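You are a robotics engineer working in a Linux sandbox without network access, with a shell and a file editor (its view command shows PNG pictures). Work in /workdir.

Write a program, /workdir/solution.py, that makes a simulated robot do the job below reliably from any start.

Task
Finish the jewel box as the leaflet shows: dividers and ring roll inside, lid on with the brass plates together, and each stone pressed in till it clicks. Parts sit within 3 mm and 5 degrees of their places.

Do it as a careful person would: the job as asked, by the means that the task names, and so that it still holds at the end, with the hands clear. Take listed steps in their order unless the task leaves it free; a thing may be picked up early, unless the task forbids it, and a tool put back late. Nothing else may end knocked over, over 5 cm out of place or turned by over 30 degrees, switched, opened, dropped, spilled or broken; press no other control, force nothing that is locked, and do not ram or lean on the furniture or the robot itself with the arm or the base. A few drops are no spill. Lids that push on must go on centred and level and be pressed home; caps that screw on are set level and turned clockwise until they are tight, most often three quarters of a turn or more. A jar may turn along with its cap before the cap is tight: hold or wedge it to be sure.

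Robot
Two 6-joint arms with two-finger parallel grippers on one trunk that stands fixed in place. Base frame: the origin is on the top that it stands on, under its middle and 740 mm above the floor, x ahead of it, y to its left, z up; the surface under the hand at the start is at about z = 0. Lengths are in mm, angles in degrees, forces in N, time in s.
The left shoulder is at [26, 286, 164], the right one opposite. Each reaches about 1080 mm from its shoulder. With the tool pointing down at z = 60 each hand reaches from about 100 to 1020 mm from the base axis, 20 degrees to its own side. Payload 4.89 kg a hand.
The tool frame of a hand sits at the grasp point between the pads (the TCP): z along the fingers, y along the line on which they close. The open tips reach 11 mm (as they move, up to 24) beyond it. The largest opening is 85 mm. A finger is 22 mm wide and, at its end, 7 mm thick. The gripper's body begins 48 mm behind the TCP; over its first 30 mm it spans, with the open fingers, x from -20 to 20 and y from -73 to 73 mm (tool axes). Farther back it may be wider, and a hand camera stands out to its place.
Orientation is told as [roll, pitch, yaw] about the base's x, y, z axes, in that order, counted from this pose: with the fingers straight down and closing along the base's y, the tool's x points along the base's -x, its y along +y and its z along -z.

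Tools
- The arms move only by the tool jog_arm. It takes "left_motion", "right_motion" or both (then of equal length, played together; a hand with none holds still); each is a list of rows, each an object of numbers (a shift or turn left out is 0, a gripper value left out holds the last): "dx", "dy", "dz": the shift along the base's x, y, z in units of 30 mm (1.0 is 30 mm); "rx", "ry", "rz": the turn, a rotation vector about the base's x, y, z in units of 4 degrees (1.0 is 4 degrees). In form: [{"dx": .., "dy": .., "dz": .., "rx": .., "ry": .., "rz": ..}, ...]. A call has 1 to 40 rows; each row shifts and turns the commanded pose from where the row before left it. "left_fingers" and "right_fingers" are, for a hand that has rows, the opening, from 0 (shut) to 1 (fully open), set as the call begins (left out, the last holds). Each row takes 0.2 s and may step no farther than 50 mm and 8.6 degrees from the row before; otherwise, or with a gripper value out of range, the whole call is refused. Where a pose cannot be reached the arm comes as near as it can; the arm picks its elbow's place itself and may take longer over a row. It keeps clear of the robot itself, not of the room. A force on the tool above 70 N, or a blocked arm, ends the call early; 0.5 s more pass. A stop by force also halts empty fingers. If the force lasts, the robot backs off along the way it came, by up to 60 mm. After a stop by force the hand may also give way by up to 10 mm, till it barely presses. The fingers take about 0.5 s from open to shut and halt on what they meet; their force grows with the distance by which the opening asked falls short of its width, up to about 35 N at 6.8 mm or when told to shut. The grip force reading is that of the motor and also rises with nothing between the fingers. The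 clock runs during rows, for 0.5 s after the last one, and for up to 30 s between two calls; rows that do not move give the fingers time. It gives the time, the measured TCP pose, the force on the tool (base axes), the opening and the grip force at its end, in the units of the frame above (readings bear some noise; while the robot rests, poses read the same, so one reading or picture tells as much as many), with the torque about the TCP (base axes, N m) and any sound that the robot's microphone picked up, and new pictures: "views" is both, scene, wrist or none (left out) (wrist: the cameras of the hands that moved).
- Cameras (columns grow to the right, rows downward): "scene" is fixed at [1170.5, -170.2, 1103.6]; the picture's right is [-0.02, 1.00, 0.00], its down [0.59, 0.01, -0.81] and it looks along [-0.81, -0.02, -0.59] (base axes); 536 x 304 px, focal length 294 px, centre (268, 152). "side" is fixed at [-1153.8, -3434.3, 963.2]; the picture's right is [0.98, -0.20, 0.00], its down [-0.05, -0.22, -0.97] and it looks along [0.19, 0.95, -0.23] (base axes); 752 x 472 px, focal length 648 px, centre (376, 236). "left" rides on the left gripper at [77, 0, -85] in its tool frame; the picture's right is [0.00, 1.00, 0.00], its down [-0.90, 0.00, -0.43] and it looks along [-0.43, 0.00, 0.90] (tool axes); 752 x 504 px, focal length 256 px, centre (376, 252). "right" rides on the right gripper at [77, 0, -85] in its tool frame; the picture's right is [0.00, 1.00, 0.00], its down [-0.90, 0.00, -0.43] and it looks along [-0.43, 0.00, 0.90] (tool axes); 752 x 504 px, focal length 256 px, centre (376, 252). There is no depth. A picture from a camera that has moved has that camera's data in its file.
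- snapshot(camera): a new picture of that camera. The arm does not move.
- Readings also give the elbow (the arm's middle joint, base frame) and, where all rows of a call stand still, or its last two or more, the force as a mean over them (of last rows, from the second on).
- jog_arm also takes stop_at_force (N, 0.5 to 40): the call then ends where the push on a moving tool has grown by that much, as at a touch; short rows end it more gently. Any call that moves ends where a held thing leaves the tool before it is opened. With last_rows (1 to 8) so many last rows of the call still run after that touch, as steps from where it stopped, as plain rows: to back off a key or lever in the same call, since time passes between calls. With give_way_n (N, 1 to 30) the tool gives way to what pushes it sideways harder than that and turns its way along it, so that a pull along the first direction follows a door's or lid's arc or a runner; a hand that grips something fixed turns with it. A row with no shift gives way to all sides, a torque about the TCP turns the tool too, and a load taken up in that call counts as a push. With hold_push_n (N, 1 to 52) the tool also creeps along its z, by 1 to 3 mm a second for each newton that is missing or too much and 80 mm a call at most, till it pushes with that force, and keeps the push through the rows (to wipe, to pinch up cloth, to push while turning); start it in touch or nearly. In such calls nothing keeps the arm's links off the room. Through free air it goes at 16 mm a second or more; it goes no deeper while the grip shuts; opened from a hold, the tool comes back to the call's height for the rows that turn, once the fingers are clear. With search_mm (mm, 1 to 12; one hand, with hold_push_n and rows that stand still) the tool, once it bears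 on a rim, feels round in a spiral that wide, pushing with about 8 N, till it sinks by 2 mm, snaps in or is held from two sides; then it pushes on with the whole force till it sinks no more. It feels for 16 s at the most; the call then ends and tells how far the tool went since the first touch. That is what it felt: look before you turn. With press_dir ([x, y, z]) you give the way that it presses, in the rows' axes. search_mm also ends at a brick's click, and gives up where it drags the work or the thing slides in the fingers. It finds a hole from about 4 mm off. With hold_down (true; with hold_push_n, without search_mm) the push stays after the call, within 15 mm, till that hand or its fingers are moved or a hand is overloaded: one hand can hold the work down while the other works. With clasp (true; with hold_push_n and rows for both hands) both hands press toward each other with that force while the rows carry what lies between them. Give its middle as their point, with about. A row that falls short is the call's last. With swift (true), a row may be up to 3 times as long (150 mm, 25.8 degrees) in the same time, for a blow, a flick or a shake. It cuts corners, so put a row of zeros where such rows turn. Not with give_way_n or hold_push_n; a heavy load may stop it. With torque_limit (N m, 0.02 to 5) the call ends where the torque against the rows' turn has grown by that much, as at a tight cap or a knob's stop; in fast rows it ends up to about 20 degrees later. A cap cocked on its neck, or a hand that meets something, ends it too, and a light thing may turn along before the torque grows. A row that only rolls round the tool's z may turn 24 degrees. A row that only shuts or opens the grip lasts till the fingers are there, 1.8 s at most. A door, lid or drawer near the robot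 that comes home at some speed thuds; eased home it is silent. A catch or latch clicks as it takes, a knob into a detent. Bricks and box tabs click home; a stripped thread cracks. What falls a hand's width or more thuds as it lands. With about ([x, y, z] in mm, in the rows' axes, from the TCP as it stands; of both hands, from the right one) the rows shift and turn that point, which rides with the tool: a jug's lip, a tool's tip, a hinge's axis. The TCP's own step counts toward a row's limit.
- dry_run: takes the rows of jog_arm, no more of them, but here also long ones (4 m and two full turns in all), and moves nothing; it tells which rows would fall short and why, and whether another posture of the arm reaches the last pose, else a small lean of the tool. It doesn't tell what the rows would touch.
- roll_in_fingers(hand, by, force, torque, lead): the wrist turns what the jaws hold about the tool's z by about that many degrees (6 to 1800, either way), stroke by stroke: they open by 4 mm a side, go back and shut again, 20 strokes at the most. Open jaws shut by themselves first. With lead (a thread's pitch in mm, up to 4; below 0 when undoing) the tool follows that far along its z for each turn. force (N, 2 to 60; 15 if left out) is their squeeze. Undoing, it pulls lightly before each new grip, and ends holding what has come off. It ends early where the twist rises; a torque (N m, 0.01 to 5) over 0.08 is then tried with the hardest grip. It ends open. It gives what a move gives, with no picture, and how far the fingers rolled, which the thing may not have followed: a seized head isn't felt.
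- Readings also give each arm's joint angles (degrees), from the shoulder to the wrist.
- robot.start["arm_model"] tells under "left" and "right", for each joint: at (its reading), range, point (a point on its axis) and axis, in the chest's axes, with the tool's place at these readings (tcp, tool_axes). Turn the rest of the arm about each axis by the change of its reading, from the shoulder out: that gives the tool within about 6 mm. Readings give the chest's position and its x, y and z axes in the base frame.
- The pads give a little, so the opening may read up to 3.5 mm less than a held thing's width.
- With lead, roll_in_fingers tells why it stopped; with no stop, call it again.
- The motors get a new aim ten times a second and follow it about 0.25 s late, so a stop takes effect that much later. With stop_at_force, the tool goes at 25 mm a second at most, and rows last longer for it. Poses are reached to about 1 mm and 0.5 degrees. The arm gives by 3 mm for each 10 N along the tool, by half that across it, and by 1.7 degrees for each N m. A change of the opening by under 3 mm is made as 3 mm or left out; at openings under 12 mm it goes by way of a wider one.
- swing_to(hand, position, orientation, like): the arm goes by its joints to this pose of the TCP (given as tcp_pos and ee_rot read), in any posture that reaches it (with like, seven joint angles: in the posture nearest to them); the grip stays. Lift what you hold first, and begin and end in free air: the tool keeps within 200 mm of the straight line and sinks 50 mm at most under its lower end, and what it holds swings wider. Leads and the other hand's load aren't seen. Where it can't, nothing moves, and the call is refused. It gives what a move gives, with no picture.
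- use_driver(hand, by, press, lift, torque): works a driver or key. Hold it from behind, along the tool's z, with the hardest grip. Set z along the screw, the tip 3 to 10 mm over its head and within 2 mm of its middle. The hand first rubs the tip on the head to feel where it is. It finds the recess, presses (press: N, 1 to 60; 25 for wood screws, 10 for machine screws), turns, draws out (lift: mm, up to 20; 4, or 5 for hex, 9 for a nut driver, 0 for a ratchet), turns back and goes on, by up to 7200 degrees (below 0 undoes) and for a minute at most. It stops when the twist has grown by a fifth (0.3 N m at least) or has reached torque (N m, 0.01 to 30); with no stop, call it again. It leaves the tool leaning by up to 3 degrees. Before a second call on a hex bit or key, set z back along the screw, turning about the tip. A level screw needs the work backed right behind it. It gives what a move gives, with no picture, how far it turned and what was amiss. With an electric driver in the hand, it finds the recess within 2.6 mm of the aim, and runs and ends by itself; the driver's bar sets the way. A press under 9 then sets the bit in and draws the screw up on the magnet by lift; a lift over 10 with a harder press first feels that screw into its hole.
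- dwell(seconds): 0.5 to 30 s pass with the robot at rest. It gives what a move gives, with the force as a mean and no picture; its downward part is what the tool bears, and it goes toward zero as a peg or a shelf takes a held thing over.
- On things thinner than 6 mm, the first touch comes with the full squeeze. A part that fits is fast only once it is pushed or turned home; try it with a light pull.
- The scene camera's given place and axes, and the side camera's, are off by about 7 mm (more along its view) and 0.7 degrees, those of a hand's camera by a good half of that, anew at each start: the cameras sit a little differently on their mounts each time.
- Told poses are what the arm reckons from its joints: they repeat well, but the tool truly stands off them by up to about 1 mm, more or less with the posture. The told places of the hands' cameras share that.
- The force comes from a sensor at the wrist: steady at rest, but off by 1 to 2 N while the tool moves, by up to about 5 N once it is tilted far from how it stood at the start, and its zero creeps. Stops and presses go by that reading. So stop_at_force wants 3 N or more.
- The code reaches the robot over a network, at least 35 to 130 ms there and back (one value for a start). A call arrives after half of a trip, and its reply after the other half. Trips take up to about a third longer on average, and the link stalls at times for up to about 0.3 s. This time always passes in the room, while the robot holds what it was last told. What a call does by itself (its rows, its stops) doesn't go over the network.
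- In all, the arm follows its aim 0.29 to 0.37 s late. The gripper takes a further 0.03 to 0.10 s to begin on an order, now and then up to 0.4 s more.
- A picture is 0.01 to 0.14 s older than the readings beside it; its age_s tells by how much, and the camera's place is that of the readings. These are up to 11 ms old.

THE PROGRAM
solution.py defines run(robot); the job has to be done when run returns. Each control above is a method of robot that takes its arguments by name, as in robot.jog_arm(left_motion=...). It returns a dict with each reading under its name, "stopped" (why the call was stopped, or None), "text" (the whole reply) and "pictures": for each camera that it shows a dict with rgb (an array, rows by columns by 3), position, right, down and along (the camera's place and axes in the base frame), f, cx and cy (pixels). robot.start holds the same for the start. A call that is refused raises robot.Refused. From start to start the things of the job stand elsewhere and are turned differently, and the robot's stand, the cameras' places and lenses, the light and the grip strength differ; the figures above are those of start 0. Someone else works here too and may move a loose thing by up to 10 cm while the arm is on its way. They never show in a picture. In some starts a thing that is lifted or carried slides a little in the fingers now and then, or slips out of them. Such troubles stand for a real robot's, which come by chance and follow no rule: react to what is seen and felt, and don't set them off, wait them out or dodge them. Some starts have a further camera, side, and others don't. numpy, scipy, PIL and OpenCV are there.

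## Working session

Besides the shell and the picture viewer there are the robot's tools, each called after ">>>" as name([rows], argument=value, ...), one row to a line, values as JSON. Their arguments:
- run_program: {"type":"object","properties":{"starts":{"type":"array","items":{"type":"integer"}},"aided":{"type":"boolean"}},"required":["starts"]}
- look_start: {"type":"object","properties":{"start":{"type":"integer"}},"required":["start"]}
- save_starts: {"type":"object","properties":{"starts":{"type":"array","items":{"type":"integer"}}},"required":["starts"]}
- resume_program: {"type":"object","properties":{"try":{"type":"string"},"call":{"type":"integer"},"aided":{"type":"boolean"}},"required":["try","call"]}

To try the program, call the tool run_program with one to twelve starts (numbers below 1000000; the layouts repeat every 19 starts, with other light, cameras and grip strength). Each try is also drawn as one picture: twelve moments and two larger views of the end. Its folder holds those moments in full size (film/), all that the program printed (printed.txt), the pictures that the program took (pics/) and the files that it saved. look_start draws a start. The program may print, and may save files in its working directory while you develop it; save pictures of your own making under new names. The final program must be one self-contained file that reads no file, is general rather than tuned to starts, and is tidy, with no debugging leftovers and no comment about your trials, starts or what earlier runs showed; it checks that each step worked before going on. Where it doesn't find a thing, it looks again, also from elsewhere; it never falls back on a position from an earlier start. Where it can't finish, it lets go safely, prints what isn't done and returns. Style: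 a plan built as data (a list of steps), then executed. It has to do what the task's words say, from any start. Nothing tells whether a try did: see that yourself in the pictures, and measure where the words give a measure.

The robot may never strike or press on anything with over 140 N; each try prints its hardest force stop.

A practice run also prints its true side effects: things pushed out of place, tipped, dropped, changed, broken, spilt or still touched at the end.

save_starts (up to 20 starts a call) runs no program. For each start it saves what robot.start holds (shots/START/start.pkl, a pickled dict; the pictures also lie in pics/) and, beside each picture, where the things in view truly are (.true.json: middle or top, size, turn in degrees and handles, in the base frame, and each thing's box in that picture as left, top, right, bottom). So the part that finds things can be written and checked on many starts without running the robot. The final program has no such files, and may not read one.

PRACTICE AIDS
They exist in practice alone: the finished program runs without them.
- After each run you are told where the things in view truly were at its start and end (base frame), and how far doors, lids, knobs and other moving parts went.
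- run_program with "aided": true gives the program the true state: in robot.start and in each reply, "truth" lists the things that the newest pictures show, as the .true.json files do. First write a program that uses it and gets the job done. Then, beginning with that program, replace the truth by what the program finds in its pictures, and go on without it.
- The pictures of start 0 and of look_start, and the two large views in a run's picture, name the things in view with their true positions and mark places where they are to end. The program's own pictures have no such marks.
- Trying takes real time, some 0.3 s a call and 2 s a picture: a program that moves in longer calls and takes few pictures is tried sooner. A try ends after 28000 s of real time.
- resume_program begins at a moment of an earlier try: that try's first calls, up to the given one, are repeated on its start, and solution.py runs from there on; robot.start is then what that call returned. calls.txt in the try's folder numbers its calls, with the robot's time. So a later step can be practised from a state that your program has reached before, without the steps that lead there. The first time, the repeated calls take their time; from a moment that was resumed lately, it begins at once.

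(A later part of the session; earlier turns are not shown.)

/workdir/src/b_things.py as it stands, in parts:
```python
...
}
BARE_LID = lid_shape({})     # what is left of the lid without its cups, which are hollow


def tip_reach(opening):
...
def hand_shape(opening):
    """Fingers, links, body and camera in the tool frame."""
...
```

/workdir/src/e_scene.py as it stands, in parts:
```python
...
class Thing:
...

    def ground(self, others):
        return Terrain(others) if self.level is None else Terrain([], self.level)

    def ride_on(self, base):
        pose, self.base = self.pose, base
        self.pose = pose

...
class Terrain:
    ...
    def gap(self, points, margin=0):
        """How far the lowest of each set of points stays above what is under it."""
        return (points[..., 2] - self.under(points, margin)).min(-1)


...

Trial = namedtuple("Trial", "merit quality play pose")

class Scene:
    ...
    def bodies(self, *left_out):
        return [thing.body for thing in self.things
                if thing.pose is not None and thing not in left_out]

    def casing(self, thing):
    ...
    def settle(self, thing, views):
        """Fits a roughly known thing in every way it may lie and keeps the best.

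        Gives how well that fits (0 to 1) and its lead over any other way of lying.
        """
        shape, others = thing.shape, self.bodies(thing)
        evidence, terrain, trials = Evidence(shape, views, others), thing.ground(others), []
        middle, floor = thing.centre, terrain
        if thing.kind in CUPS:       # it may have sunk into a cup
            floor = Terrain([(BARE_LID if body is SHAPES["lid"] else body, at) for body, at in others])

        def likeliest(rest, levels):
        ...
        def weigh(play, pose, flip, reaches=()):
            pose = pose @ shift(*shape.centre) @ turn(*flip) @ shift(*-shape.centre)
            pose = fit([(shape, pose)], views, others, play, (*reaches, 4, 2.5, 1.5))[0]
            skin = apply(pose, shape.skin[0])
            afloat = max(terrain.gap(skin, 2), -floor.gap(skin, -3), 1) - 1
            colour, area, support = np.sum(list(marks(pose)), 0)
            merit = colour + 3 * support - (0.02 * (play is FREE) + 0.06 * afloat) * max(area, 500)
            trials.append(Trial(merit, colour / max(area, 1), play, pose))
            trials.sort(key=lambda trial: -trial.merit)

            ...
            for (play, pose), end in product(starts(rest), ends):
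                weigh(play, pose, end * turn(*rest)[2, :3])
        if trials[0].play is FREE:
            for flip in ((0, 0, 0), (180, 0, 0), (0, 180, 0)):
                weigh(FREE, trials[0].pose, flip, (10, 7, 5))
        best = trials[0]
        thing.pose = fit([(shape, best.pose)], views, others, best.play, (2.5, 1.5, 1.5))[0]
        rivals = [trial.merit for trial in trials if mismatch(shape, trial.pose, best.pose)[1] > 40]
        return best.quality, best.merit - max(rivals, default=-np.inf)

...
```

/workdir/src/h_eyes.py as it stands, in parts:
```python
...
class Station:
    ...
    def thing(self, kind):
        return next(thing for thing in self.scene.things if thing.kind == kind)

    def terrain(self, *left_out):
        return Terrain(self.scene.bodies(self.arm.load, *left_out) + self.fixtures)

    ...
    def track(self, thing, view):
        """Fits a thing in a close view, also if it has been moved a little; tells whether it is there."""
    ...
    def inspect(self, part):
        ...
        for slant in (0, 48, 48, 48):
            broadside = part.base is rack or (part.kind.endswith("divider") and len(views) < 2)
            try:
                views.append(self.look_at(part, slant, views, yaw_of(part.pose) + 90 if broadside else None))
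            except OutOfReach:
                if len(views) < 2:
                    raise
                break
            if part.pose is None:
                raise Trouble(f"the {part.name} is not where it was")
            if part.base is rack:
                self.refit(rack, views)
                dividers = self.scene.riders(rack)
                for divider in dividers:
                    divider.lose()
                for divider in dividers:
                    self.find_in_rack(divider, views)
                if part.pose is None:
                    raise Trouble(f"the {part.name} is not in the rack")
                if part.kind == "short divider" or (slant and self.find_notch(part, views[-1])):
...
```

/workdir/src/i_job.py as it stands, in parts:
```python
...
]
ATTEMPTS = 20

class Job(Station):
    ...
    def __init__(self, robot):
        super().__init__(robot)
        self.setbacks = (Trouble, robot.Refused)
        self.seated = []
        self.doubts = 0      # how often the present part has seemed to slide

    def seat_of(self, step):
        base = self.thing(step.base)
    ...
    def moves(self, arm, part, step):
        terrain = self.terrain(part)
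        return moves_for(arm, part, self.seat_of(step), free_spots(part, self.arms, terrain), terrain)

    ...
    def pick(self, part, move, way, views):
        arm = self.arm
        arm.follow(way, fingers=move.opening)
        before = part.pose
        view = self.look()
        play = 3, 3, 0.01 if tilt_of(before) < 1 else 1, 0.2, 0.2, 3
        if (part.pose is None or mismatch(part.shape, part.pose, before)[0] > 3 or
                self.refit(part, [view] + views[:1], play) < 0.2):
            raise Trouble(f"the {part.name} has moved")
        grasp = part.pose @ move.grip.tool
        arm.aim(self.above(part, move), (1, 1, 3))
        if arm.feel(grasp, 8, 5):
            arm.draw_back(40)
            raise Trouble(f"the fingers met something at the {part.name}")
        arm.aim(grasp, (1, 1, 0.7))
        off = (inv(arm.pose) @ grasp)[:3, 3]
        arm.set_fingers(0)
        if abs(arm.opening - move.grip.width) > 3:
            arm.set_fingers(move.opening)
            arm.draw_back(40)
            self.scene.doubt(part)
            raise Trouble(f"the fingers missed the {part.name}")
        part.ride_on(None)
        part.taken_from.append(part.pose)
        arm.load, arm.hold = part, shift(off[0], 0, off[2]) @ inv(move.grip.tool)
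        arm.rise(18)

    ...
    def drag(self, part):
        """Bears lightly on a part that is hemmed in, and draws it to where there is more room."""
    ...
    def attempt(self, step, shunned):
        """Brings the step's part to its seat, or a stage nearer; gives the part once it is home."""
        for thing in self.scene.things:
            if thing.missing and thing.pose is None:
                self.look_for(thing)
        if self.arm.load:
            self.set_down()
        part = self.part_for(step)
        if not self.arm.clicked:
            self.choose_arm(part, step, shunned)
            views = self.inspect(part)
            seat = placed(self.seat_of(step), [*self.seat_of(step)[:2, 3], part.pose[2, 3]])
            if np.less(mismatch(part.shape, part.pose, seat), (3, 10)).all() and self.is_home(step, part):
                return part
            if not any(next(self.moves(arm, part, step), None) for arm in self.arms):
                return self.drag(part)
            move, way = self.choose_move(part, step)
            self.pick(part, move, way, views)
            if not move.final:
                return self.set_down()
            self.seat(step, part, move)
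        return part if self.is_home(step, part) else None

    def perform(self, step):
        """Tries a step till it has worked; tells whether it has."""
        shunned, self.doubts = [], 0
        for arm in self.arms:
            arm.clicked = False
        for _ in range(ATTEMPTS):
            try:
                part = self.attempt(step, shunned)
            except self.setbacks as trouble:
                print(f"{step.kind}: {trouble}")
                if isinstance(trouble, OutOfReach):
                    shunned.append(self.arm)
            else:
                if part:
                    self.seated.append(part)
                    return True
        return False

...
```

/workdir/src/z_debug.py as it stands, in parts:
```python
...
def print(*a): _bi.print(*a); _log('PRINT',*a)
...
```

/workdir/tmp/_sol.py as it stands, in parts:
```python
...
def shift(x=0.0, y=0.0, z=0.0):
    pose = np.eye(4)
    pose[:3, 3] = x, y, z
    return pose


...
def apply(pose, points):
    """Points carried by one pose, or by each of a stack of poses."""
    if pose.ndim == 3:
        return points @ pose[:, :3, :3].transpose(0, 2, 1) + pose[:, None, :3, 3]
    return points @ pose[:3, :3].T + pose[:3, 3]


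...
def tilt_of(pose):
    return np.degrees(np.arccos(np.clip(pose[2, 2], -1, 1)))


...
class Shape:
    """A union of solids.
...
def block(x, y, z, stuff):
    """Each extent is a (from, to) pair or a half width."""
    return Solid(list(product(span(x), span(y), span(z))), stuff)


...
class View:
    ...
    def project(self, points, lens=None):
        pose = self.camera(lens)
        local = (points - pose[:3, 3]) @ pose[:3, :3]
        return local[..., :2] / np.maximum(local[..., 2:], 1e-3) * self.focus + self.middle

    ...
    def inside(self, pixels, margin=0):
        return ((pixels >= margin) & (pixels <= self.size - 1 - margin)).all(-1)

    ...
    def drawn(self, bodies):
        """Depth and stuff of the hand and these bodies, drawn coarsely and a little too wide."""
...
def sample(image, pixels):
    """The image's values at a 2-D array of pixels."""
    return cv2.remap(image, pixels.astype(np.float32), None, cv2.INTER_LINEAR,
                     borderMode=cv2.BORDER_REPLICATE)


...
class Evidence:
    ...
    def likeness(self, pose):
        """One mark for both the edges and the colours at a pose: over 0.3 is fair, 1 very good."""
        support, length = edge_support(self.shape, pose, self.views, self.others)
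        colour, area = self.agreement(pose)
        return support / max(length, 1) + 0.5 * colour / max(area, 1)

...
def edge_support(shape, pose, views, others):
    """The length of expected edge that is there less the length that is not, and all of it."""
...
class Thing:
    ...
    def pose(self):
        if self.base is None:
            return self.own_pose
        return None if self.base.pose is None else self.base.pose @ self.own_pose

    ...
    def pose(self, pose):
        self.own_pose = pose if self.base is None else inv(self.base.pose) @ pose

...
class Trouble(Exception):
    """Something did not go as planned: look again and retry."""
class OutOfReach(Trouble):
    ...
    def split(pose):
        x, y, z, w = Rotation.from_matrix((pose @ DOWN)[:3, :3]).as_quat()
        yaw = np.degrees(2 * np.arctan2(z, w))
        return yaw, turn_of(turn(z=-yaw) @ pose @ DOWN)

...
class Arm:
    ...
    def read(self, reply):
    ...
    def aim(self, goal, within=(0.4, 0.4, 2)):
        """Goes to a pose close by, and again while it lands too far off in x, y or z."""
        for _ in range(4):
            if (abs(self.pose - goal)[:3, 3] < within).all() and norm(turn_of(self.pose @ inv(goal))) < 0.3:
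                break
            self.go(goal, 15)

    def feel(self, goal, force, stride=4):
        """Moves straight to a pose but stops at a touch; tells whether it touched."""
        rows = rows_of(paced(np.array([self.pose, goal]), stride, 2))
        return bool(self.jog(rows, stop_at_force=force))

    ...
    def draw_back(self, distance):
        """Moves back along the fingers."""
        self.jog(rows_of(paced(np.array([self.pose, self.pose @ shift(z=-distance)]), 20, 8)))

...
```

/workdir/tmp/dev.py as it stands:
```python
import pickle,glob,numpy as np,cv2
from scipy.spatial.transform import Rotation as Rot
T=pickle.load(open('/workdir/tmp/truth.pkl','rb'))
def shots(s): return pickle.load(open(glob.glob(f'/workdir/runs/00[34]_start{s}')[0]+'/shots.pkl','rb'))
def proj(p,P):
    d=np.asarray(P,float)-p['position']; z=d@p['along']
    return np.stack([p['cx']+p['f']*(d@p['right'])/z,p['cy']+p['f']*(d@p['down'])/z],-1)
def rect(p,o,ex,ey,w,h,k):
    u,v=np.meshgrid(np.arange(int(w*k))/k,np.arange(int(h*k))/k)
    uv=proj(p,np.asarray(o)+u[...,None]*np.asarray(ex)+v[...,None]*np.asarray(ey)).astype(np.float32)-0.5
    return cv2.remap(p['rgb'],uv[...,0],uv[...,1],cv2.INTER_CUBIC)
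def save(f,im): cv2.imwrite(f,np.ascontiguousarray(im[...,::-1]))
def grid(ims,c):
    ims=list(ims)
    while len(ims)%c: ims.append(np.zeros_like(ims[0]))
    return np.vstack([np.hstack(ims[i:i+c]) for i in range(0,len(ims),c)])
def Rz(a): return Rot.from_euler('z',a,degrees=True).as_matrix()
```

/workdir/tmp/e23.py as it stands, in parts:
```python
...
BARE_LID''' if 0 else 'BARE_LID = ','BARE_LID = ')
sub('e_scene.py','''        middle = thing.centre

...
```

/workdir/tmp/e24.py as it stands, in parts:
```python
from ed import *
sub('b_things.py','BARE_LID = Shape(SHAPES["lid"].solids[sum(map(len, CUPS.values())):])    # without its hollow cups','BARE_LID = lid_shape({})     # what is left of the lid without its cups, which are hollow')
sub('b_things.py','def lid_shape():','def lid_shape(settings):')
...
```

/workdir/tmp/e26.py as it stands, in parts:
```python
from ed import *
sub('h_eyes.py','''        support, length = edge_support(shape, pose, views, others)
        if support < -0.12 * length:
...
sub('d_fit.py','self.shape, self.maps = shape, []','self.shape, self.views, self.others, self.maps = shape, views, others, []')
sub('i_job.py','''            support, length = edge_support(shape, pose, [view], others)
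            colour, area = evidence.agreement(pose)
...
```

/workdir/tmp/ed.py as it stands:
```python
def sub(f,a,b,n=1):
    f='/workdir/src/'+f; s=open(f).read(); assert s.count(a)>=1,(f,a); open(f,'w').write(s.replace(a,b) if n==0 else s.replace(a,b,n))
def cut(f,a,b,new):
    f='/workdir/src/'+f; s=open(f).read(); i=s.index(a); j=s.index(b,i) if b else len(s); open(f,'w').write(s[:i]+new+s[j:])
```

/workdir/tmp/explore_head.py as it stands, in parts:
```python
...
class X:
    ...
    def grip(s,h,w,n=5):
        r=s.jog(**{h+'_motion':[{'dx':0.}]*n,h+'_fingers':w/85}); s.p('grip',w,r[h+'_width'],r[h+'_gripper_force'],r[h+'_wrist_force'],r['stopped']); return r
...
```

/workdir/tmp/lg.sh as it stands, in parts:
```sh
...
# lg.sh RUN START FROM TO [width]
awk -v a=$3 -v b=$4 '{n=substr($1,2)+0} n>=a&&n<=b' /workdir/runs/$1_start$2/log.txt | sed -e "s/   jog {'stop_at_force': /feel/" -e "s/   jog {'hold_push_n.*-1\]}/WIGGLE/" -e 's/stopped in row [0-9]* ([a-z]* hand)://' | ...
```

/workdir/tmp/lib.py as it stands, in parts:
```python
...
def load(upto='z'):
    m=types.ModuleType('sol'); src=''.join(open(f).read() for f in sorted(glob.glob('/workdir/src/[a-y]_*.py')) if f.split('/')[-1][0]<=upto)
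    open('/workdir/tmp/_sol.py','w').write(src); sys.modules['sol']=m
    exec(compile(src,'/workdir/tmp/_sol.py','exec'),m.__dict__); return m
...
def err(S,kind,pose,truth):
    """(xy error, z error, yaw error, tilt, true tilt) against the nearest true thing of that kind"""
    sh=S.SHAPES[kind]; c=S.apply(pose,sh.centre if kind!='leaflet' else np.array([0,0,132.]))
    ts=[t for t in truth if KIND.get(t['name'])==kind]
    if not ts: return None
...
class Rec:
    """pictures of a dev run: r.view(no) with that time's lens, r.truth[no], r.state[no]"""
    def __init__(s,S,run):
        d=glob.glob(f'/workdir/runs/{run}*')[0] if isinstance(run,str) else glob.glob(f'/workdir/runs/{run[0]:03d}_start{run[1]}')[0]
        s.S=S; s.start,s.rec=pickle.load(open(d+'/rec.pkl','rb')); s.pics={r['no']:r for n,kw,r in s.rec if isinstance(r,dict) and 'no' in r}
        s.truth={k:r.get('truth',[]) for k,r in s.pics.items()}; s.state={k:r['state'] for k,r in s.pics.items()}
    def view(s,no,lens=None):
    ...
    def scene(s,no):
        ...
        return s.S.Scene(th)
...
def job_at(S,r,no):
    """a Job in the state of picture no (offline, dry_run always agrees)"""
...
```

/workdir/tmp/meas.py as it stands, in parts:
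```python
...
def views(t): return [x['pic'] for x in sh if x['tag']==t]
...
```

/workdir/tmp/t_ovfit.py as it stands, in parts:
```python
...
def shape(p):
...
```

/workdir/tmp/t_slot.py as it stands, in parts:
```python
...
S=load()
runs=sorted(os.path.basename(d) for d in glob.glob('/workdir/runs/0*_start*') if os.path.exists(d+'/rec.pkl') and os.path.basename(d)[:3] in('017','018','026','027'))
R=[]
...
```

View /workdir/tmp/a.png

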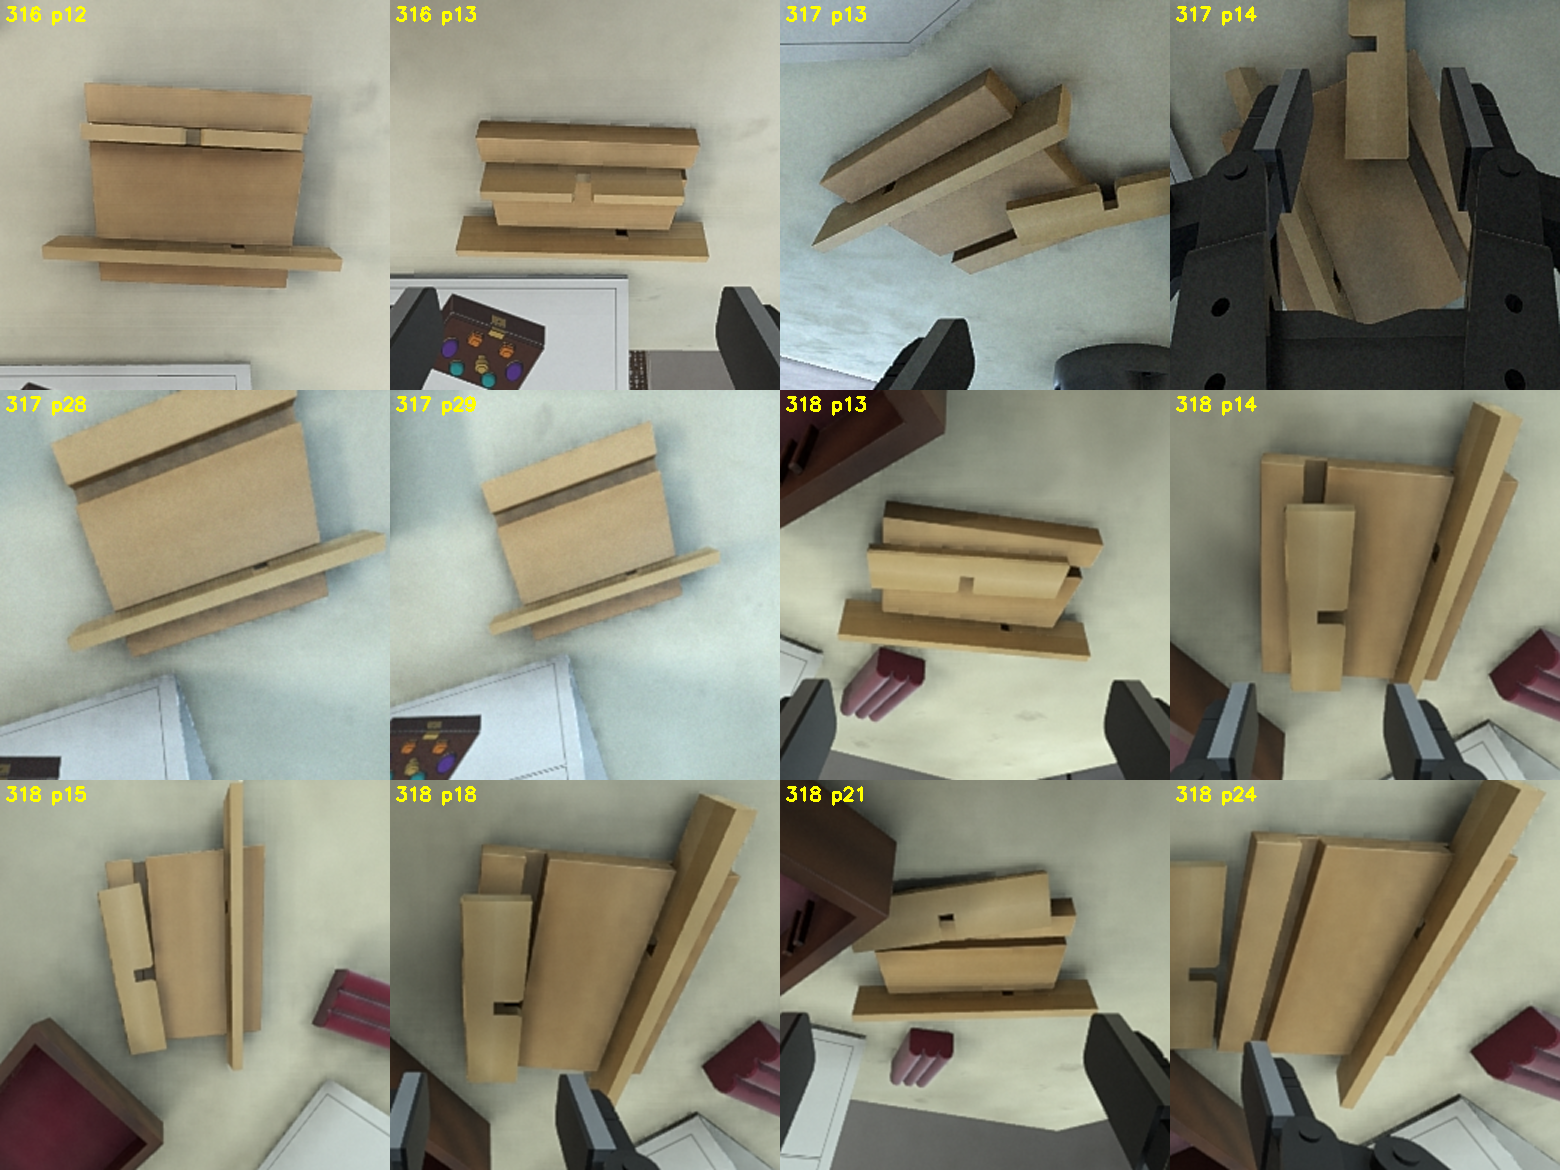

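```bash
cd /workdir/tmp; awk '/SABOTAGE long/{f=1} f' ../runs/028_start317/log.txt | sed -e "s/   jog {'stop_at_force': /feel/" -e 's/stopped in row [0-9]* ([a-z]* hand)://' | cut -c1-165 | head -60; grep -B14 "SABOTAGE long" ../runs/028_start317/log.txt | cut -c1-165; for s in 315 321 314; do echo == $s; grep -B5 -E "PRINT.*(not where|missed|moved|slipped)" ../runs/028_start$s/log.txt | sed -e "s/   jog {'stop_at_force': /feel/" -e 's/stopped in row [0-9]* ([a-z]* hand)://' | cut -c1-150; done
```

```text
[331 p81 t534] SABOTAGE long divider [367. 335.  86.] 3 36
[332 p81 t535] PRINT long divider: dropped on purpose
[335 p82 t537] find long divider v1 True [356.2, 343.1, 15.0] y-94.4 T90.0 ERR [0.2, -0.9, -0.0] y-0.4 trueT90
[338 p83 t542] settle long divider v1 [  0.69 414.83] [355.9, 343.8, 14.8] y-94.1 T88.1 ERR [-0.1, -0.2, -0.2] y-0.1 trueT90
[341 p84 t548] settle long divider v2 [  0.59 501.47] [356.0, 343.7, 15.0] y-94.1 T90.0 ERR [-0.0, -0.3, -0.0] y-0.1 trueT90
[343 p84 t548] choose_move long divider left cost 431 final False open 43 tooltilt 45
[345 p85 t557] refit long divider 0.82 [355.9, 343.8, 14.9] y-94.0 T90.0 ERR [-0.1, -0.2, -0.1] y-0.0 trueT90
[350 p85 t566] feel8} [357.3, 360.3, 38.8] F [1.2, 1.6, 2.2] w 43.7   
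[359 p85 t584] feel4} [484.3, -227.5, 88.2] F [1.5, 0.1, 1.9] w 24.7  TOUCH  
[361 p85 t587] set_down tooltilt 45
[364 p86 t592] find long divider v1 True [570.7, -278.4, 3.0] y150.0 T90.0 ERR [0.7, -0.4, 0.0] y-0.0 trueT90
[364 p86 t592] settle long divider v1 [  0.78 218.15] [571.0, -278.1, 3.0] y149.8 T90.0 ERR [1.0, -0.1, -0.0] y-0.2 trueT90
[367 p87 t595] settle long divider v2 [  0.73 358.1 ] [571.0, -278.1, 3.0] y149.9 T90.0 ERR [1.0, -0.1, 0.0] y-0.1 trueT90
[369 p87 t602] PRINT long divider: the long divider is out of reach
[376 p88 t618] settle long divider v1 [  0.85 459.15] [570.6, -277.6, 3.0] y149.6 T90.0 ERR [0.6, 0.4, 0.0] y-0.4 trueT90
[379 p89 t621] settle long divider v2 [  0.83 687.58] [570.5, -277.5, 3.0] y149.6 T90.0 ERR [0.5, 0.5, 0.0] y-0.4 trueT90
[381 p89 t621] choose_move long divider right cost 582 final False open 43 tooltilt 30
[383 p90 t626] refit long divider 0.85 [570.4, -277.6, 3.6] y149.7 T90.0 ERR [0.4, 0.4, 0.6] y-0.3 trueT90
[384 p90 t629] feel8} [557.1, -270.2, 29.7] F [-0.5, -0.3, 1.5] w 42.9   
[388 p90 t633]    jog {} [556.7, -270.3, 96.5] F [-0.4, -0.7, 0.9] w 0.0  the held thing left the tool; the commanded pose is now the measured one  
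[388 p90 t633] PRINT long divider: the long divider slipped out of the fingers
[391 p91 t635] find long divider v1 True [573.7, -276.9, 3.0] y165.9 T90.0 ERR [-0.3, 0.1, 0.0] y-0.1 trueT90
[394 p92 t638] settle long divider v1 [  0.83 465.98] [574.6, -277.3, 3.0] y165.7 T90.0 ERR [0.6, -0.3, 0.0] y-0.3 trueT90
[397 p93 t641] settle long divider v2 [  0.77 680.63] [574.4, -277.3, 3.0] y165.7 T90.0 ERR [0.4, -0.3, 0.0] y-0.3 trueT90
[399 p93 t641] choose_move long divider right cost 450 final False open 43 tooltilt 15
[401 p94 t650] refit long divider 0.86 [574.2, -277.3, 4.2] y165.7 T90.0 ERR [0.2, -0.3, 1.2] y-0.3 trueT90
[402 p94 t654] feel8} [586.5, -279.9, 29.5] F [-0.3, 0.5, -0.2] w 42.9   
[403 p94 t655]    jog {'right_fingers': 0.0} [586.3, -280.5, 31.6] F [-0.3, 1.3, -0.5] w 0.0  the held thing left the tool; the commanded pose is now the measured on
[405 p94 t658] PRINT long divider: the fingers missed the long divider
[408 p95 t660] find long divider v1 True [571.3, -290.9, 3.0] y160.8 T90.0 ERR [0.3, -0.9, 0.0] y-0.2 trueT90
[411 p96 t665] settle long divider v1 [  0.84 445.13] [571.0, -290.3, 3.0] y160.8 T90.0 ERR [-0.0, -0.3, 0.0] y-0.2 trueT90
[414 p97 t667] settle long divider v2 [  0.82 673.75] [571.1, -290.3, 3.0] y160.9 T90.0 ERR [0.1, -0.3, 0.0] y-0.1 trueT90
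[416 p97 t667] choose_move long divider right cost 581 final False open 43 tooltilt 30
[418 p98 t672] refit long divider 0.88 [570.8, -290.2, 3.8] y160.8 T90.0 ERR [-0.2, -0.2, 0.8] y-0.2 trueT90
[423 p98 t680] feel8} [557.1, -286.1, 28.9] F [-0.4, -0.2, 1.9] w 43.7   
[430 p98 t690] PRINT long divider: the fingers missed the long divider
[433 p99 t692] find long divider v1 True [566.7, -305.2, 3.0] y165.7 T90.0 ERR [-0.3, 0.8, 0.0] y-0.3 trueT90
[436 p100 t696] settle long divider v1 [  0.83 497.15] [567.7, -305.3, 3.0] y165.3 T90.0 ERR [0.7, 0.7, 0.0] y-0.7 trueT90
[439 p101 t699] settle long divider v2 [  0.78 739.2 ] [567.5, -305.5, 3.0] y165.4 T90.0 ERR [0.5, 0.5, 0.0] y-0.6 trueT90
[441 p101 t699] choose_move long divider right cost 581 final False open 43 tooltilt 30
[443 p102 t705] refit long divider 0.84 [567.4, -305.4, 3.3] y165.5 T90.0 ERR [0.4, 0.6, 0.3] y-0.5 trueT90
[446 p102 t710] feel8} [552.6, -301.2, 29.3] F [-0.1, -0.3, 1.9] w 43.3   
[454 p102 t722]    jog {} [568.5, -299.5, 149.0] F [-0.3, 1.0, -1.8] w 0.0  the held thing left the tool; the commanded pose is now the measured one  
[454 p102 t722] PRINT long divider: the long divider slipped out of the fingers
[454 p102 t722] perform long divider False ==========
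[456 p102 t725] PRINT Not done: long divider, ring roll, lid, oval, oval, round, round, square, square
[456 p102 t725] END cpu 97 wall 599 MB 357
[294 p71 t473] PRINT long divider: the long divider is not in the rack
[297 p72 t475] find long divider v1 True [371.3, 344.1, 24.5] y89.0 T0.0 ERR [0.3, -1.9, 7.5] y178.0 trueT11
[300 p73 t477] settle long divider v1 [ 0.53 68.73] [371.5, 348.1, 22.8] y-88.9 T8.8 ERR [0.5, 2.1, 5.8] y0.1 trueT11
[303 p74 t484] settle long divider v2 [0.25 4.09] [373.4, 345.9, 16.5] y91.1 T0.0 ERR [2.4, -0.1, -0.5] y-179.9 trueT11
[306 p75 t488] settle long divider v3 [ 0.15 19.25] [373.3, 345.8, 24.5] y91.0 T0.0 ERR [2.3, -0.2, 7.5] y-180.0 trueT11
[306 p75 t488] PRINT long divider: the long divider is not where it was
[309 p76 t493] find long divider v1 True [372.3, 349.0, 24.5] y-89.0 T0.0 ERR [1.3, 3.0, 7.5] y-0.0 trueT11
[312 p77 t497] settle long divider v1 [  0.58 192.65] [371.6, 347.6, 19.9] y-88.9 T9.5 ERR [0.6, 1.6, 2.9] y0.1 trueT11
[315 p78 t503] settle long divider v2 [ 0.3  10.15] [373.6, 346.0, 16.5] y-88.9 T0.0 ERR [2.6, -0.0, -0.5] y0.1 trueT11
[318 p79 t508] settle long divider v3 [ 0.32 38.68] [371.5, 345.9, 17.5] y-88.9 T9.4 ERR [0.5, -0.1, 0.5] y0.1 trueT11
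[321 p80 t516] settle long divider v4 [  0.33 158.19] [371.5, 345.7, 17.5] y-88.9 T9.3 ERR [0.5, -0.3, 0.5] y0.1 trueT11
[323 p80 t516] choose_move long divider left cost 242 final False open 24 tooltilt 18
[325 p81 t525] refit long divider 0.83 [371.5, 346.3, 19.3] y-88.9 T9.4 ERR [0.5, 0.3, 2.3] y0.1 trueT11
[327 p81 t530]    jog {'stop_at_force': 8} [375.6, 353.5, 44.6] F [0.3, 0.4, 0.5] w 23.6   
[331 p81 t534] SABOTAGE long divider [367. 335.  86.] 3 36
== 315
[101 p23 t168] settle long divider v3 [  0.63 135.45] [308.6, 303.4, 24.5] y109.7 T1.9 ERR [-0.4, -0.6, -0.5] y179.7 trueT0
[103 p23 t168] choose_move long divider left cost 18 final True open 24 tooltilt 2
[105 p24 t172] refit long divider 0.81 [308.6, 303.6, 24.8] y109.7 T1.9 ERR [-0.4, -0.4, -0.2] y179.7 trueT0
[106 p24 t176] feel8} [304.2, 318.0, 49.0] F [0.5, -0.5, 0.8] w 23.9   
[110 p24 t182]    jog {} [235.2, 215.5, 111.5] F [0.7, -0.1, 0.6] w 0.0  the held thing left the tool; the commanded pose is now the measured one  
[110 p24 t182] PRINT long divider: the long divider slipped out of the fingers
--
[134 p28 t223]    dry left hand would fall short: row 4, 5, 6, 7, 8, 9, 10, 11, 12 (row 4: joint 3 at its end (1 is at the shoulder); short by 26.0 mm
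[151 p32 t262] calibrate right [-0.73  2.66  3.08  0.23 -0.21 -0.13] [160.6, 126.8, 21.2] y3.9 T0.0 ERR [-0.4, -0.2, 0.2] y-0.1 trueT0
[154 p33 t266] settle long divider v1 [0.87 1.59] [503.6, -209.8, 71.5] y0.7 T90.0 ERR [-0.4, 0.2, 0.5] y120.7 trueT90
[157 p34 t270] find rack v1 False None
[157 p34 t270] settle long divider v2 [ 0.12 84.74] [504.4, -209.8, 71.5] y-172.6 T90.0 ERR [0.4, 0.2, 0.5] y-52.6 trueT90
[157 p34 t270] PRINT long divider: the long divider is not where it was
--
[303 p62 t487] settle lid v1 [   0.8 3765.3] [376.3, -50.4, 23.0] y-112.1 T0.0 ERR [-0.7, -0.4, -0.0] y-0.1 trueT0
[305 p62 t487] choose_move lid right cost 4 final True open 38 tooltilt 0
[307 p63 t489] refit lid 0.77 [376.4, -50.5, 23.0] y-112.1 T0.1 ERR [-0.6, -0.5, -0.0] y-0.1 trueT0
[308 p63 t493] feel8} [376.5, -50.6, 51.0] F [0.1, 0.3, 0.2] w 38.0   
[310 p63 t496]    jog {} [376.4, -50.7, 69.6] F [0.1, -0.2, -0.1] w 0.0  the held thing left the tool; the commanded pose is now the measured one  
[310 p63 t496] PRINT lid: the lid slipped out of the fingers
== 321
[38 p10 t67] SABOTAGE short divider [391. 276.  34.] 0 15
[39 p10 t69] PRINT short divider: dropped on purpose
[42 p11 t71] find short divider v1 True [383.6, 277.3, 7.0] y-125.3 T90.0 ERR [-8.4, 1.3, -10.0] y-1.3 trueT0
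[45 p12 t76] settle short divider v1 [  0.72 441.06] [390.6, 277.5, 36.2] y55.4 T8.6 ERR [-1.4, 1.5, 19.2] y-0.6 trueT0
[48 p13 t83] find short divider v1 False None
[48 p13 t83] PRINT short divider: the short divider is not where it was
--
[149 p36 t238] settle ring roll v1 [   0.88 1955.04] [199.5, 311.3, 12.0] y-19.3 T0.0 ERR [-0.5, 0.3, -0.0] y0.7 trueT0
[150 p36 t238]    dry right hand would fall short: row 20 (row 20: the arm would meet the other arm; short by 6.0 mm and 3.0 degrees; no clear posture
[153 p37 t242] settle ring roll v2 [   0.73 2614.03] [199.5, 311.3, 12.0] y160.7 T0.0 ERR [-0.5, 0.3, -0.0] y0.7 trueT0
[155 p37 t242] choose_move ring roll right cost 5 final True open 54 tooltilt 0
[157 p38 t248] find ring roll v1 True [236.7, 274.7, 12.0] y162.3 T0.0 ERR [1.7, -0.3, 0.0] y0.3 trueT0
[157 p38 t248] PRINT ring roll: the ring roll has moved
== 314
[273 p54 t378] settle oval v2 [  0.97 527.17] [401.7, -86.0, 8.4] y154.2 T0.0 ERR [0.7, 0.0, 0.4] y1.2 trueT0
[275 p54 t378] choose_move oval right cost 1 final True open 40 tooltilt 0
[277 p55 t380] refit oval 0.7 [401.7, -86.0, 8.4] y154.0 T0.0 ERR [0.7, -0.0, 0.4] y1.0 trueT0
[278 p55 t383] feel8} [402.1, -86.2, 30.1] F [-0.3, -0.2, 1.0] w 40.0   
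[282 p55 t388]    jog {} [273.4, 51.0, 99.8] F [0.3, -0.4, 0.4] w 0.0  the held thing left the tool; the commanded pose is now the measured one  
[282 p55 t388] PRINT oval: the oval stone slipped out of the fingers
--
[440 p82 t634] settle round v2 [  0.93 328.2 ] [180.5, -348.8, 8.2] y10.6 T0.0 ERR [1.5, 0.2, 0.2] y-3.4 trueT0
[441 p82 t634]    dry left hand would fall short: row 18 (row 18: the arm would meet the robot's body; short by 19.0 mm and 0.0 degrees; no clear post
[443 p82 t634] choose_move round left cost 17 final True open 39 tooltilt 0
[445 p83 t637] refit round 0.79 [180.6, -348.6, 8.2] y10.6 T0.0 ERR [1.6, 0.4, 0.2] y-3.4 trueT0
[446 p83 t639] feel8} [180.6, -348.9, 30.5] F [0.3, 0.4, -0.5] w 39.2   
[449 p83 t644] PRINT round: the fingers missed the round stone
--
[537 p99 t755] refit lid 0.75 [171.4, 86.7, 57.7] y23.5 T0.0 ERR [1.4, -0.3, -0.3] y0.5 trueT0
[539 p99 t759] feel5} [208.9, 68.4, 83.4] F [0.4, 0.4, -0.1] w 18.9  TOUCH  
[540 p99 t761] feel18} [208.6, 67.9, 81.7] F [0.1, 0.6, -2.8] w 18.9  TOUCH  snap
[542 p99 t764] perform square True ==========
[545 p100 t768] find square v1 False None
[545 p100 t768] PRINT square: the square stone is not where it was
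```

```bash
cd /workdir/tmp; cat > t_edge.py <<'EOF'
from lib import *
import os
S=load(); ims=[]
runs=sorted(os.path.basename(d) for d in glob.glob('/workdir/runs/0*_start*') if os.path.exists(d+'/rec.pkl') and os.path.basename(d)[:3] in('026','027','028'))
for name in runs:
    r=Rec(S,(int(name[:3]),int(name.split('start')[1]))); vs=[r.view(n,r.state[9]['lens']['left'].copy()) for n in range(1,5)]
    g=np.dstack(np.meshgrid(np.arange(-150,850,2.),np.arange(-700,800,2.),[0])); acc=np.zeros((*g.shape[:2],3)); cnt=np.zeros(g.shape[:2])+1e-6
    for v in vs:
        u=v.project(g); ok=v.inside(u)&(S.sample(v.drawn([])[0],u)>1e4); acc+=S.sample(v.smooth,u)*ok[...,None]; cnt+=ok
    im=np.uint8(acc/cnt[...,None]); lf=[t for t in r.scene(9).things if t.kind=='leaflet'][0]; x=lf.pose[0,3]
    for xx,c in ((x+100,(255,0,0)),(-20,(255,255,0))): im[:,int((xx+150)/2)]=c
    im[int((530+700)/2)]=(255,255,0); cv2.putText(im,name[4:],(5,25),0,.8,(255,255,0),2); ims.append(cv2.resize(im,None,fx=.55,fy=.55,interpolation=cv2.INTER_AREA))
ims=ims[:18]
cv2.imwrite('a.png',np.vstack([np.hstack(ims[k:k+6]) for k in (0,6,12)])[...,::-1])
EOF
OMP_NUM_THREADS=1 python t_edge.py
```

```text
(no output)
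```

View /workdir/tmp/a.png

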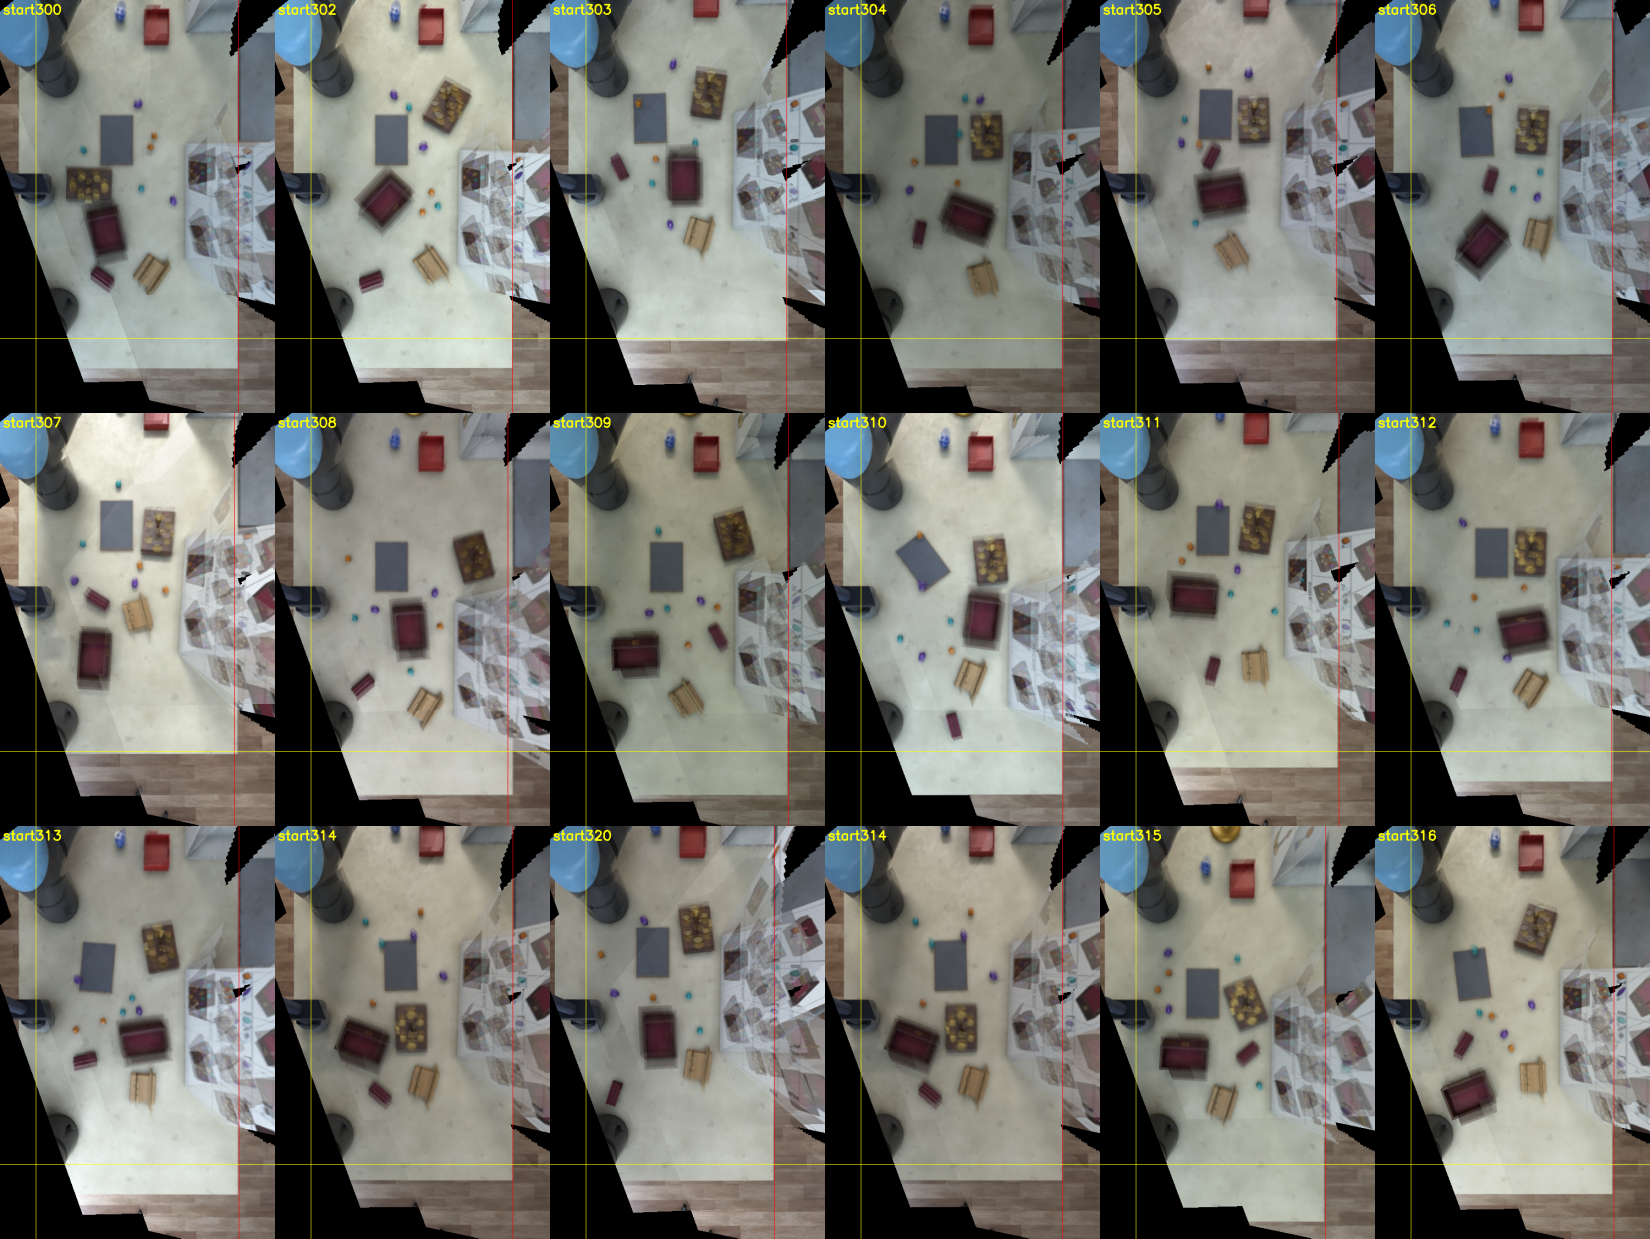

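```bash
cd /workdir/tmp; cp -r ../src src_bak_e26; cat > e27.py <<'EOF'
from ed import *
sub('b_things.py','''which are hollow
''','''which are hollow
BEYOND = Shape([block((0, 3000), 3000, (-1, 0.5), "paper")])     # blanks out the room behind the table
''')
sub('e_scene.py','''        return [thing.body for thing in self.things
                if thing.pose is not None and thing not in left_out]
''','''        """All that is known.  The leaflet stands at the table's far edge, and so tells where that is."""
        known = [thing for thing in self.things if thing.pose is not None and thing not in left_out]
        return ([thing.body for thing in known] +
                [(BEYOND, shift(thing.pose[0, 3] + 100)) for thing in known if thing.kind == "leaflet"])
''')
sub('e_scene.py','"merit quality play pose"','"merit play pose"')
sub('e_scene.py','Trial(merit, colour / max(area, 1), play, pose)','Trial(merit, play, pose)')
sub('e_scene.py','return best.quality, best.merit','return evidence.likeness(thing.pose), best.merit')
sub('e_scene.py','Gives how well that fits (0 to 1) and its lead','Gives its likeness to the views and its lead')
sub('h_eyes.py','''            if part.pose is None:
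                raise Trouble(f"the {part.name} is not where it was")
            if part.base is rack:
''','''            if len(views) == 1 and norm(part.centre - rack.centre) < 130 if part.pose is not None and rack.pose is not None else False:
                self.track(rack, views[0])      # it is light, and easily nudged
            if part.pose is None:
                raise Trouble(f"the {part.name} is not where it was")
            if part.base is rack:
''')
sub('h_eyes.py','''if len(views) == 1 and norm(part.centre - rack.centre) < 130 if part.pose is not None and rack.pose is not None else False:''','''if len(views) == 1 and part.is_near(rack, 130):''')
sub('e_scene.py','''    def ground(self, others):''','''    def is_near(self, other, distance):
        known = self.pose is not None and other.pose is not None
        return known and norm(self.centre - other.centre) < distance

    def ground(self, others):''')
sub('i_job.py','''        play = 3, 3, 0.01 if tilt_of(before) < 1 else 1, 0.2, 0.2, 3
''','''        play = 3, 3, 0.01 if abs(before[2, :3]).max() > 0.9998 else 0.5, 0.2, 0.2, 3
''')
sub('i_job.py','''        if arm.feel(grasp, 8, 5):
            arm.draw_back(40)
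            raise Trouble(f"the fingers met something at the {part.name}")
        arm.aim(grasp, (1, 1, 0.7))
''','''        self.fumbles += 1
        if arm.feel(grasp, 8, 5):
            arm.draw_back(40)
            raise Trouble(f"the fingers met something at the {part.name}")
        flat = np.ptp(apply(part.pose, part.shape.points)[:, 2]) < 13
        if flat and self.terrain(part).gap(apply(grasp, hand_shape(round(move.grip.width)).points)) < 3:
            arm.feel(shift(z=-7) @ grasp, 3, 1)     # the tips must be right down to get hold of it
        else:
            arm.aim(grasp, (1, 1, 0.7))
''')
sub('i_job.py','''        part.ride_on(None)
        part.taken_from''','''        self.fumbles = 0
        part.ride_on(None)
        part.taken_from''')
sub('i_job.py','''has seemed to slide
''','''has seemed to slide
        self.fumbles = 0     # how many grips at it have failed in a row
''')
sub('i_job.py','''            if not any(next(self.moves(arm, part, step), None) for arm in self.arms):
                return self.drag(part)''','''            if self.fumbles > 2 or not any(next(self.moves(arm, part, step), None) for arm in self.arms):
                self.fumbles = 0
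                return self.drag(part)''')
sub('i_job.py','shunned, self.doubts = [], 0','shunned, self.doubts, self.fumbles = [], 0, 0')
sub('i_job.py','ATTEMPTS = 20','ATTEMPTS = 30')
EOF
python e27.py; cat > t_gate.py <<'EOF'
"""replay every recorded inspection's settle; store colour, edge and error"""
from lib import *
import os,re
S=load(); R=[]
for d in sorted(glob.glob('/workdir/runs/02[4678]_start*'))[int(sys.argv[1])::2]:
    name=os.path.basename(d)
    if not os.path.exists(d+'/rec.pkl'): continue
    log=open(d+'/log.txt').read(); r=Rec(S,(int(name[:3]),int(name.split('start')[1]))); seen=0
    for m in re.finditer(r' p(\d+) t\d+\] settle ([a-z ]+) v(\d) \[.*?\] (\[.*?\])',log):
        no,kind,nv,c=int(m[1]),m[2],int(m[3]),np.array(eval(m[4]))
        if no<9 or kind in('box','rack','board') or nv>2: continue
        j=job_at(S,r,no); vs=[r.view(n) for n in range(no-nv+1,no+1)]
        parts=[t for t in j.scene.things if t.kind==kind and t.base is None and t.pose is not None]
        if not parts: continue
        part=min(parts,key=lambda t:np.linalg.norm(t.centre-c))
        if np.linalg.norm(part.centre-c)>50: continue
        q,lead=j.scene.settle(part,vs); o=j.scene.bodies(part); s,l=S.edge_support(part.shape,part.pose,vs,o); e=err(S,kind,part.pose,r.truth[no])
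        R.append((name,no,kind,nv,q,s/max(l,1),lead,e))
        pickle.dump(R,open(f'gate{sys.argv[1]}.pkl','wb'))
EOF
cat > t_gate2.py <<'EOF'
import pickle,numpy as np
R=sum((pickle.load(open(f'gate{k}.pkl','rb')) for k in (0,1)),[])
good=lambda r:r[7] is not None and r[7][0]<8
for kind in sorted({r[2] for r in R}):
  for nv in (1,2):
    q=[r[4] for r in R if r[2]==kind and r[3]==nv and good(r)]
    if q: print(kind,nv,len(q),np.percentile(q,[0,5,50,100]).round(2))
for r in R:
    if not good(r) or r[4]<0.35 or (r[3]==2 and (abs(r[7][1])>2 or abs(r[7][3]-r[7][4])>8)): print(r[0],*r[1:4],np.round(r[4:7],2),None if r[7] is None else np.round(r[7]))
EOF
export OMP_NUM_THREADS=1; (timeout 560 python t_gate.py 0 & timeout 560 python t_gate.py 1; wait); python t_gate2.py
```

```text
lid 1 28 [0.64 0.73 0.85 0.9 ]
long divider 1 38 [0.63 0.72 0.79 0.97]
long divider 2 24 [0.34 0.45 0.7  0.82]
oval 1 56 [0.24 0.77 0.94 1.  ]
oval 2 55 [0.5  0.76 0.87 0.97]
ring roll 1 31 [0.54 0.57 0.73 0.96]
ring roll 2 31 [0.54 0.54 0.63 0.79]
round 1 58 [0.68 0.72 0.85 1.06]
round 2 56 [0.53 0.71 0.96 1.04]
short divider 1 51 [0.27 0.68 0.83 1.01]
short divider 2 55 [0.27 0.47 0.66 0.89]
square 1 93 [0.54 0.8  0.9  0.99]
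square 2 93 [0.45 0.53 0.75 0.9 ]
024_start0 125 square 2 [ 0.54  0.09 14.27] [  0.  -0.   1. 180.   0.]
024_start3 32 long divider 1 [  0.65   0.42 252.47] [ 15.  24.  -0. 177.   5.]
024_start3 50 long divider 1 [ 0.71  0.44 98.62] [ 11.  13. 180. 175.   5.]
024_start3 56 long divider 1 [  0.76   0.53 207.05] [ 8. 15. -0.  5.  5.]
024_start3 77 long divider 1 [  0.71   0.47 262.19] [ 11.  23. 180. 177.   5.]
027_start310 29 oval 2 [8.2000e-01 3.3000e-01 3.7314e+02] [ 1.  1. -1. 12.  0.]
028_start314 62 oval 2 [0.76 0.29 5.89] [  2.  -3.   2. 168.  13.]
028_start316 15 short divider 1 [ 0.77  0.44 43.11] [ 13.  -1.  -1. 180.   0.]
028_start316 16 short divider 2 [  0.27   0.3  136.61] [ 5. -1. -0.  0.  0.]
028_start316 42 short divider 1 [  0.77   0.46 158.37] [ 13.  -1.  -1. 180.   0.]
028_start316 43 short divider 2 [  0.44   0.45 383.39] [  3.  -1.  -0. 180.   0.]
028_start316 55 short divider 2 [5.2000e-01 5.0000e-01 6.5964e+02] [  1.  -1.  -1. 180.   0.]
028_start316 57 short divider 1 [ 0.8   0.43 54.64] [ 8. -1. -0.  0.  0.]
028_start316 58 short divider 2 [5.2000e-01 5.1000e-01 5.8643e+02] [  1.  -1.  -0. 180.   0.]
028_start318 20 short divider 1 [  0.27  -0.13 117.39] [ 4. -9. -5. 90. 55.]
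028_start318 22 short divider 1 [ 3.2000e-01 -0.0000e+00  4.3662e+02] [13. 43. -7. 83. 90.]
024_start16 56 lid 1 [-2.90000e-01 -1.40000e-01  1.48171e+03] [  49.  -34. -180.    0.    0.]
026_start300 65 square 2 [5.4000e-01 1.3000e-01 1.5322e+02] [  1.   0.  40. 180. 105.]
028_start315 34 long divider 2 [ 0.34  0.28 84.74] [  0.   1. -53.  90.  90.]
028_start315 75 oval 2 [5.0000e-01 7.0000e-02 3.4691e+02] [  1.   0.   2. 180. 144.]
028_start315 77 oval 1 [ 2.4000e-01 -2.0000e-02  1.5947e+02] [ 4.  0. 53.  0.  0.]
028_start317 31 long divider 2 [0.   0.   6.56] [ 192.   56. -122.   65.   11.]
028_start317 36 long divider 2 [-0.5  -0.15  0.13] [386.  -4.  28.   0.  11.]
028_start317 46 long divider 1 [-0.41 -0.13 58.23] [373.  -4. 113.   0.  11.]
028_start317 48 long divider 1 [-0.36 -0.11  6.52] [292.  55. 102.  90.  11.]
028_start317 74 long divider 2 [0.44 0.32 4.09] [   2.   -1. -180.    0.   11.]
028_start317 78 long divider 2 [ 0.52  0.38 10.15] [ 3. -1.  0.  0. 11.]
```

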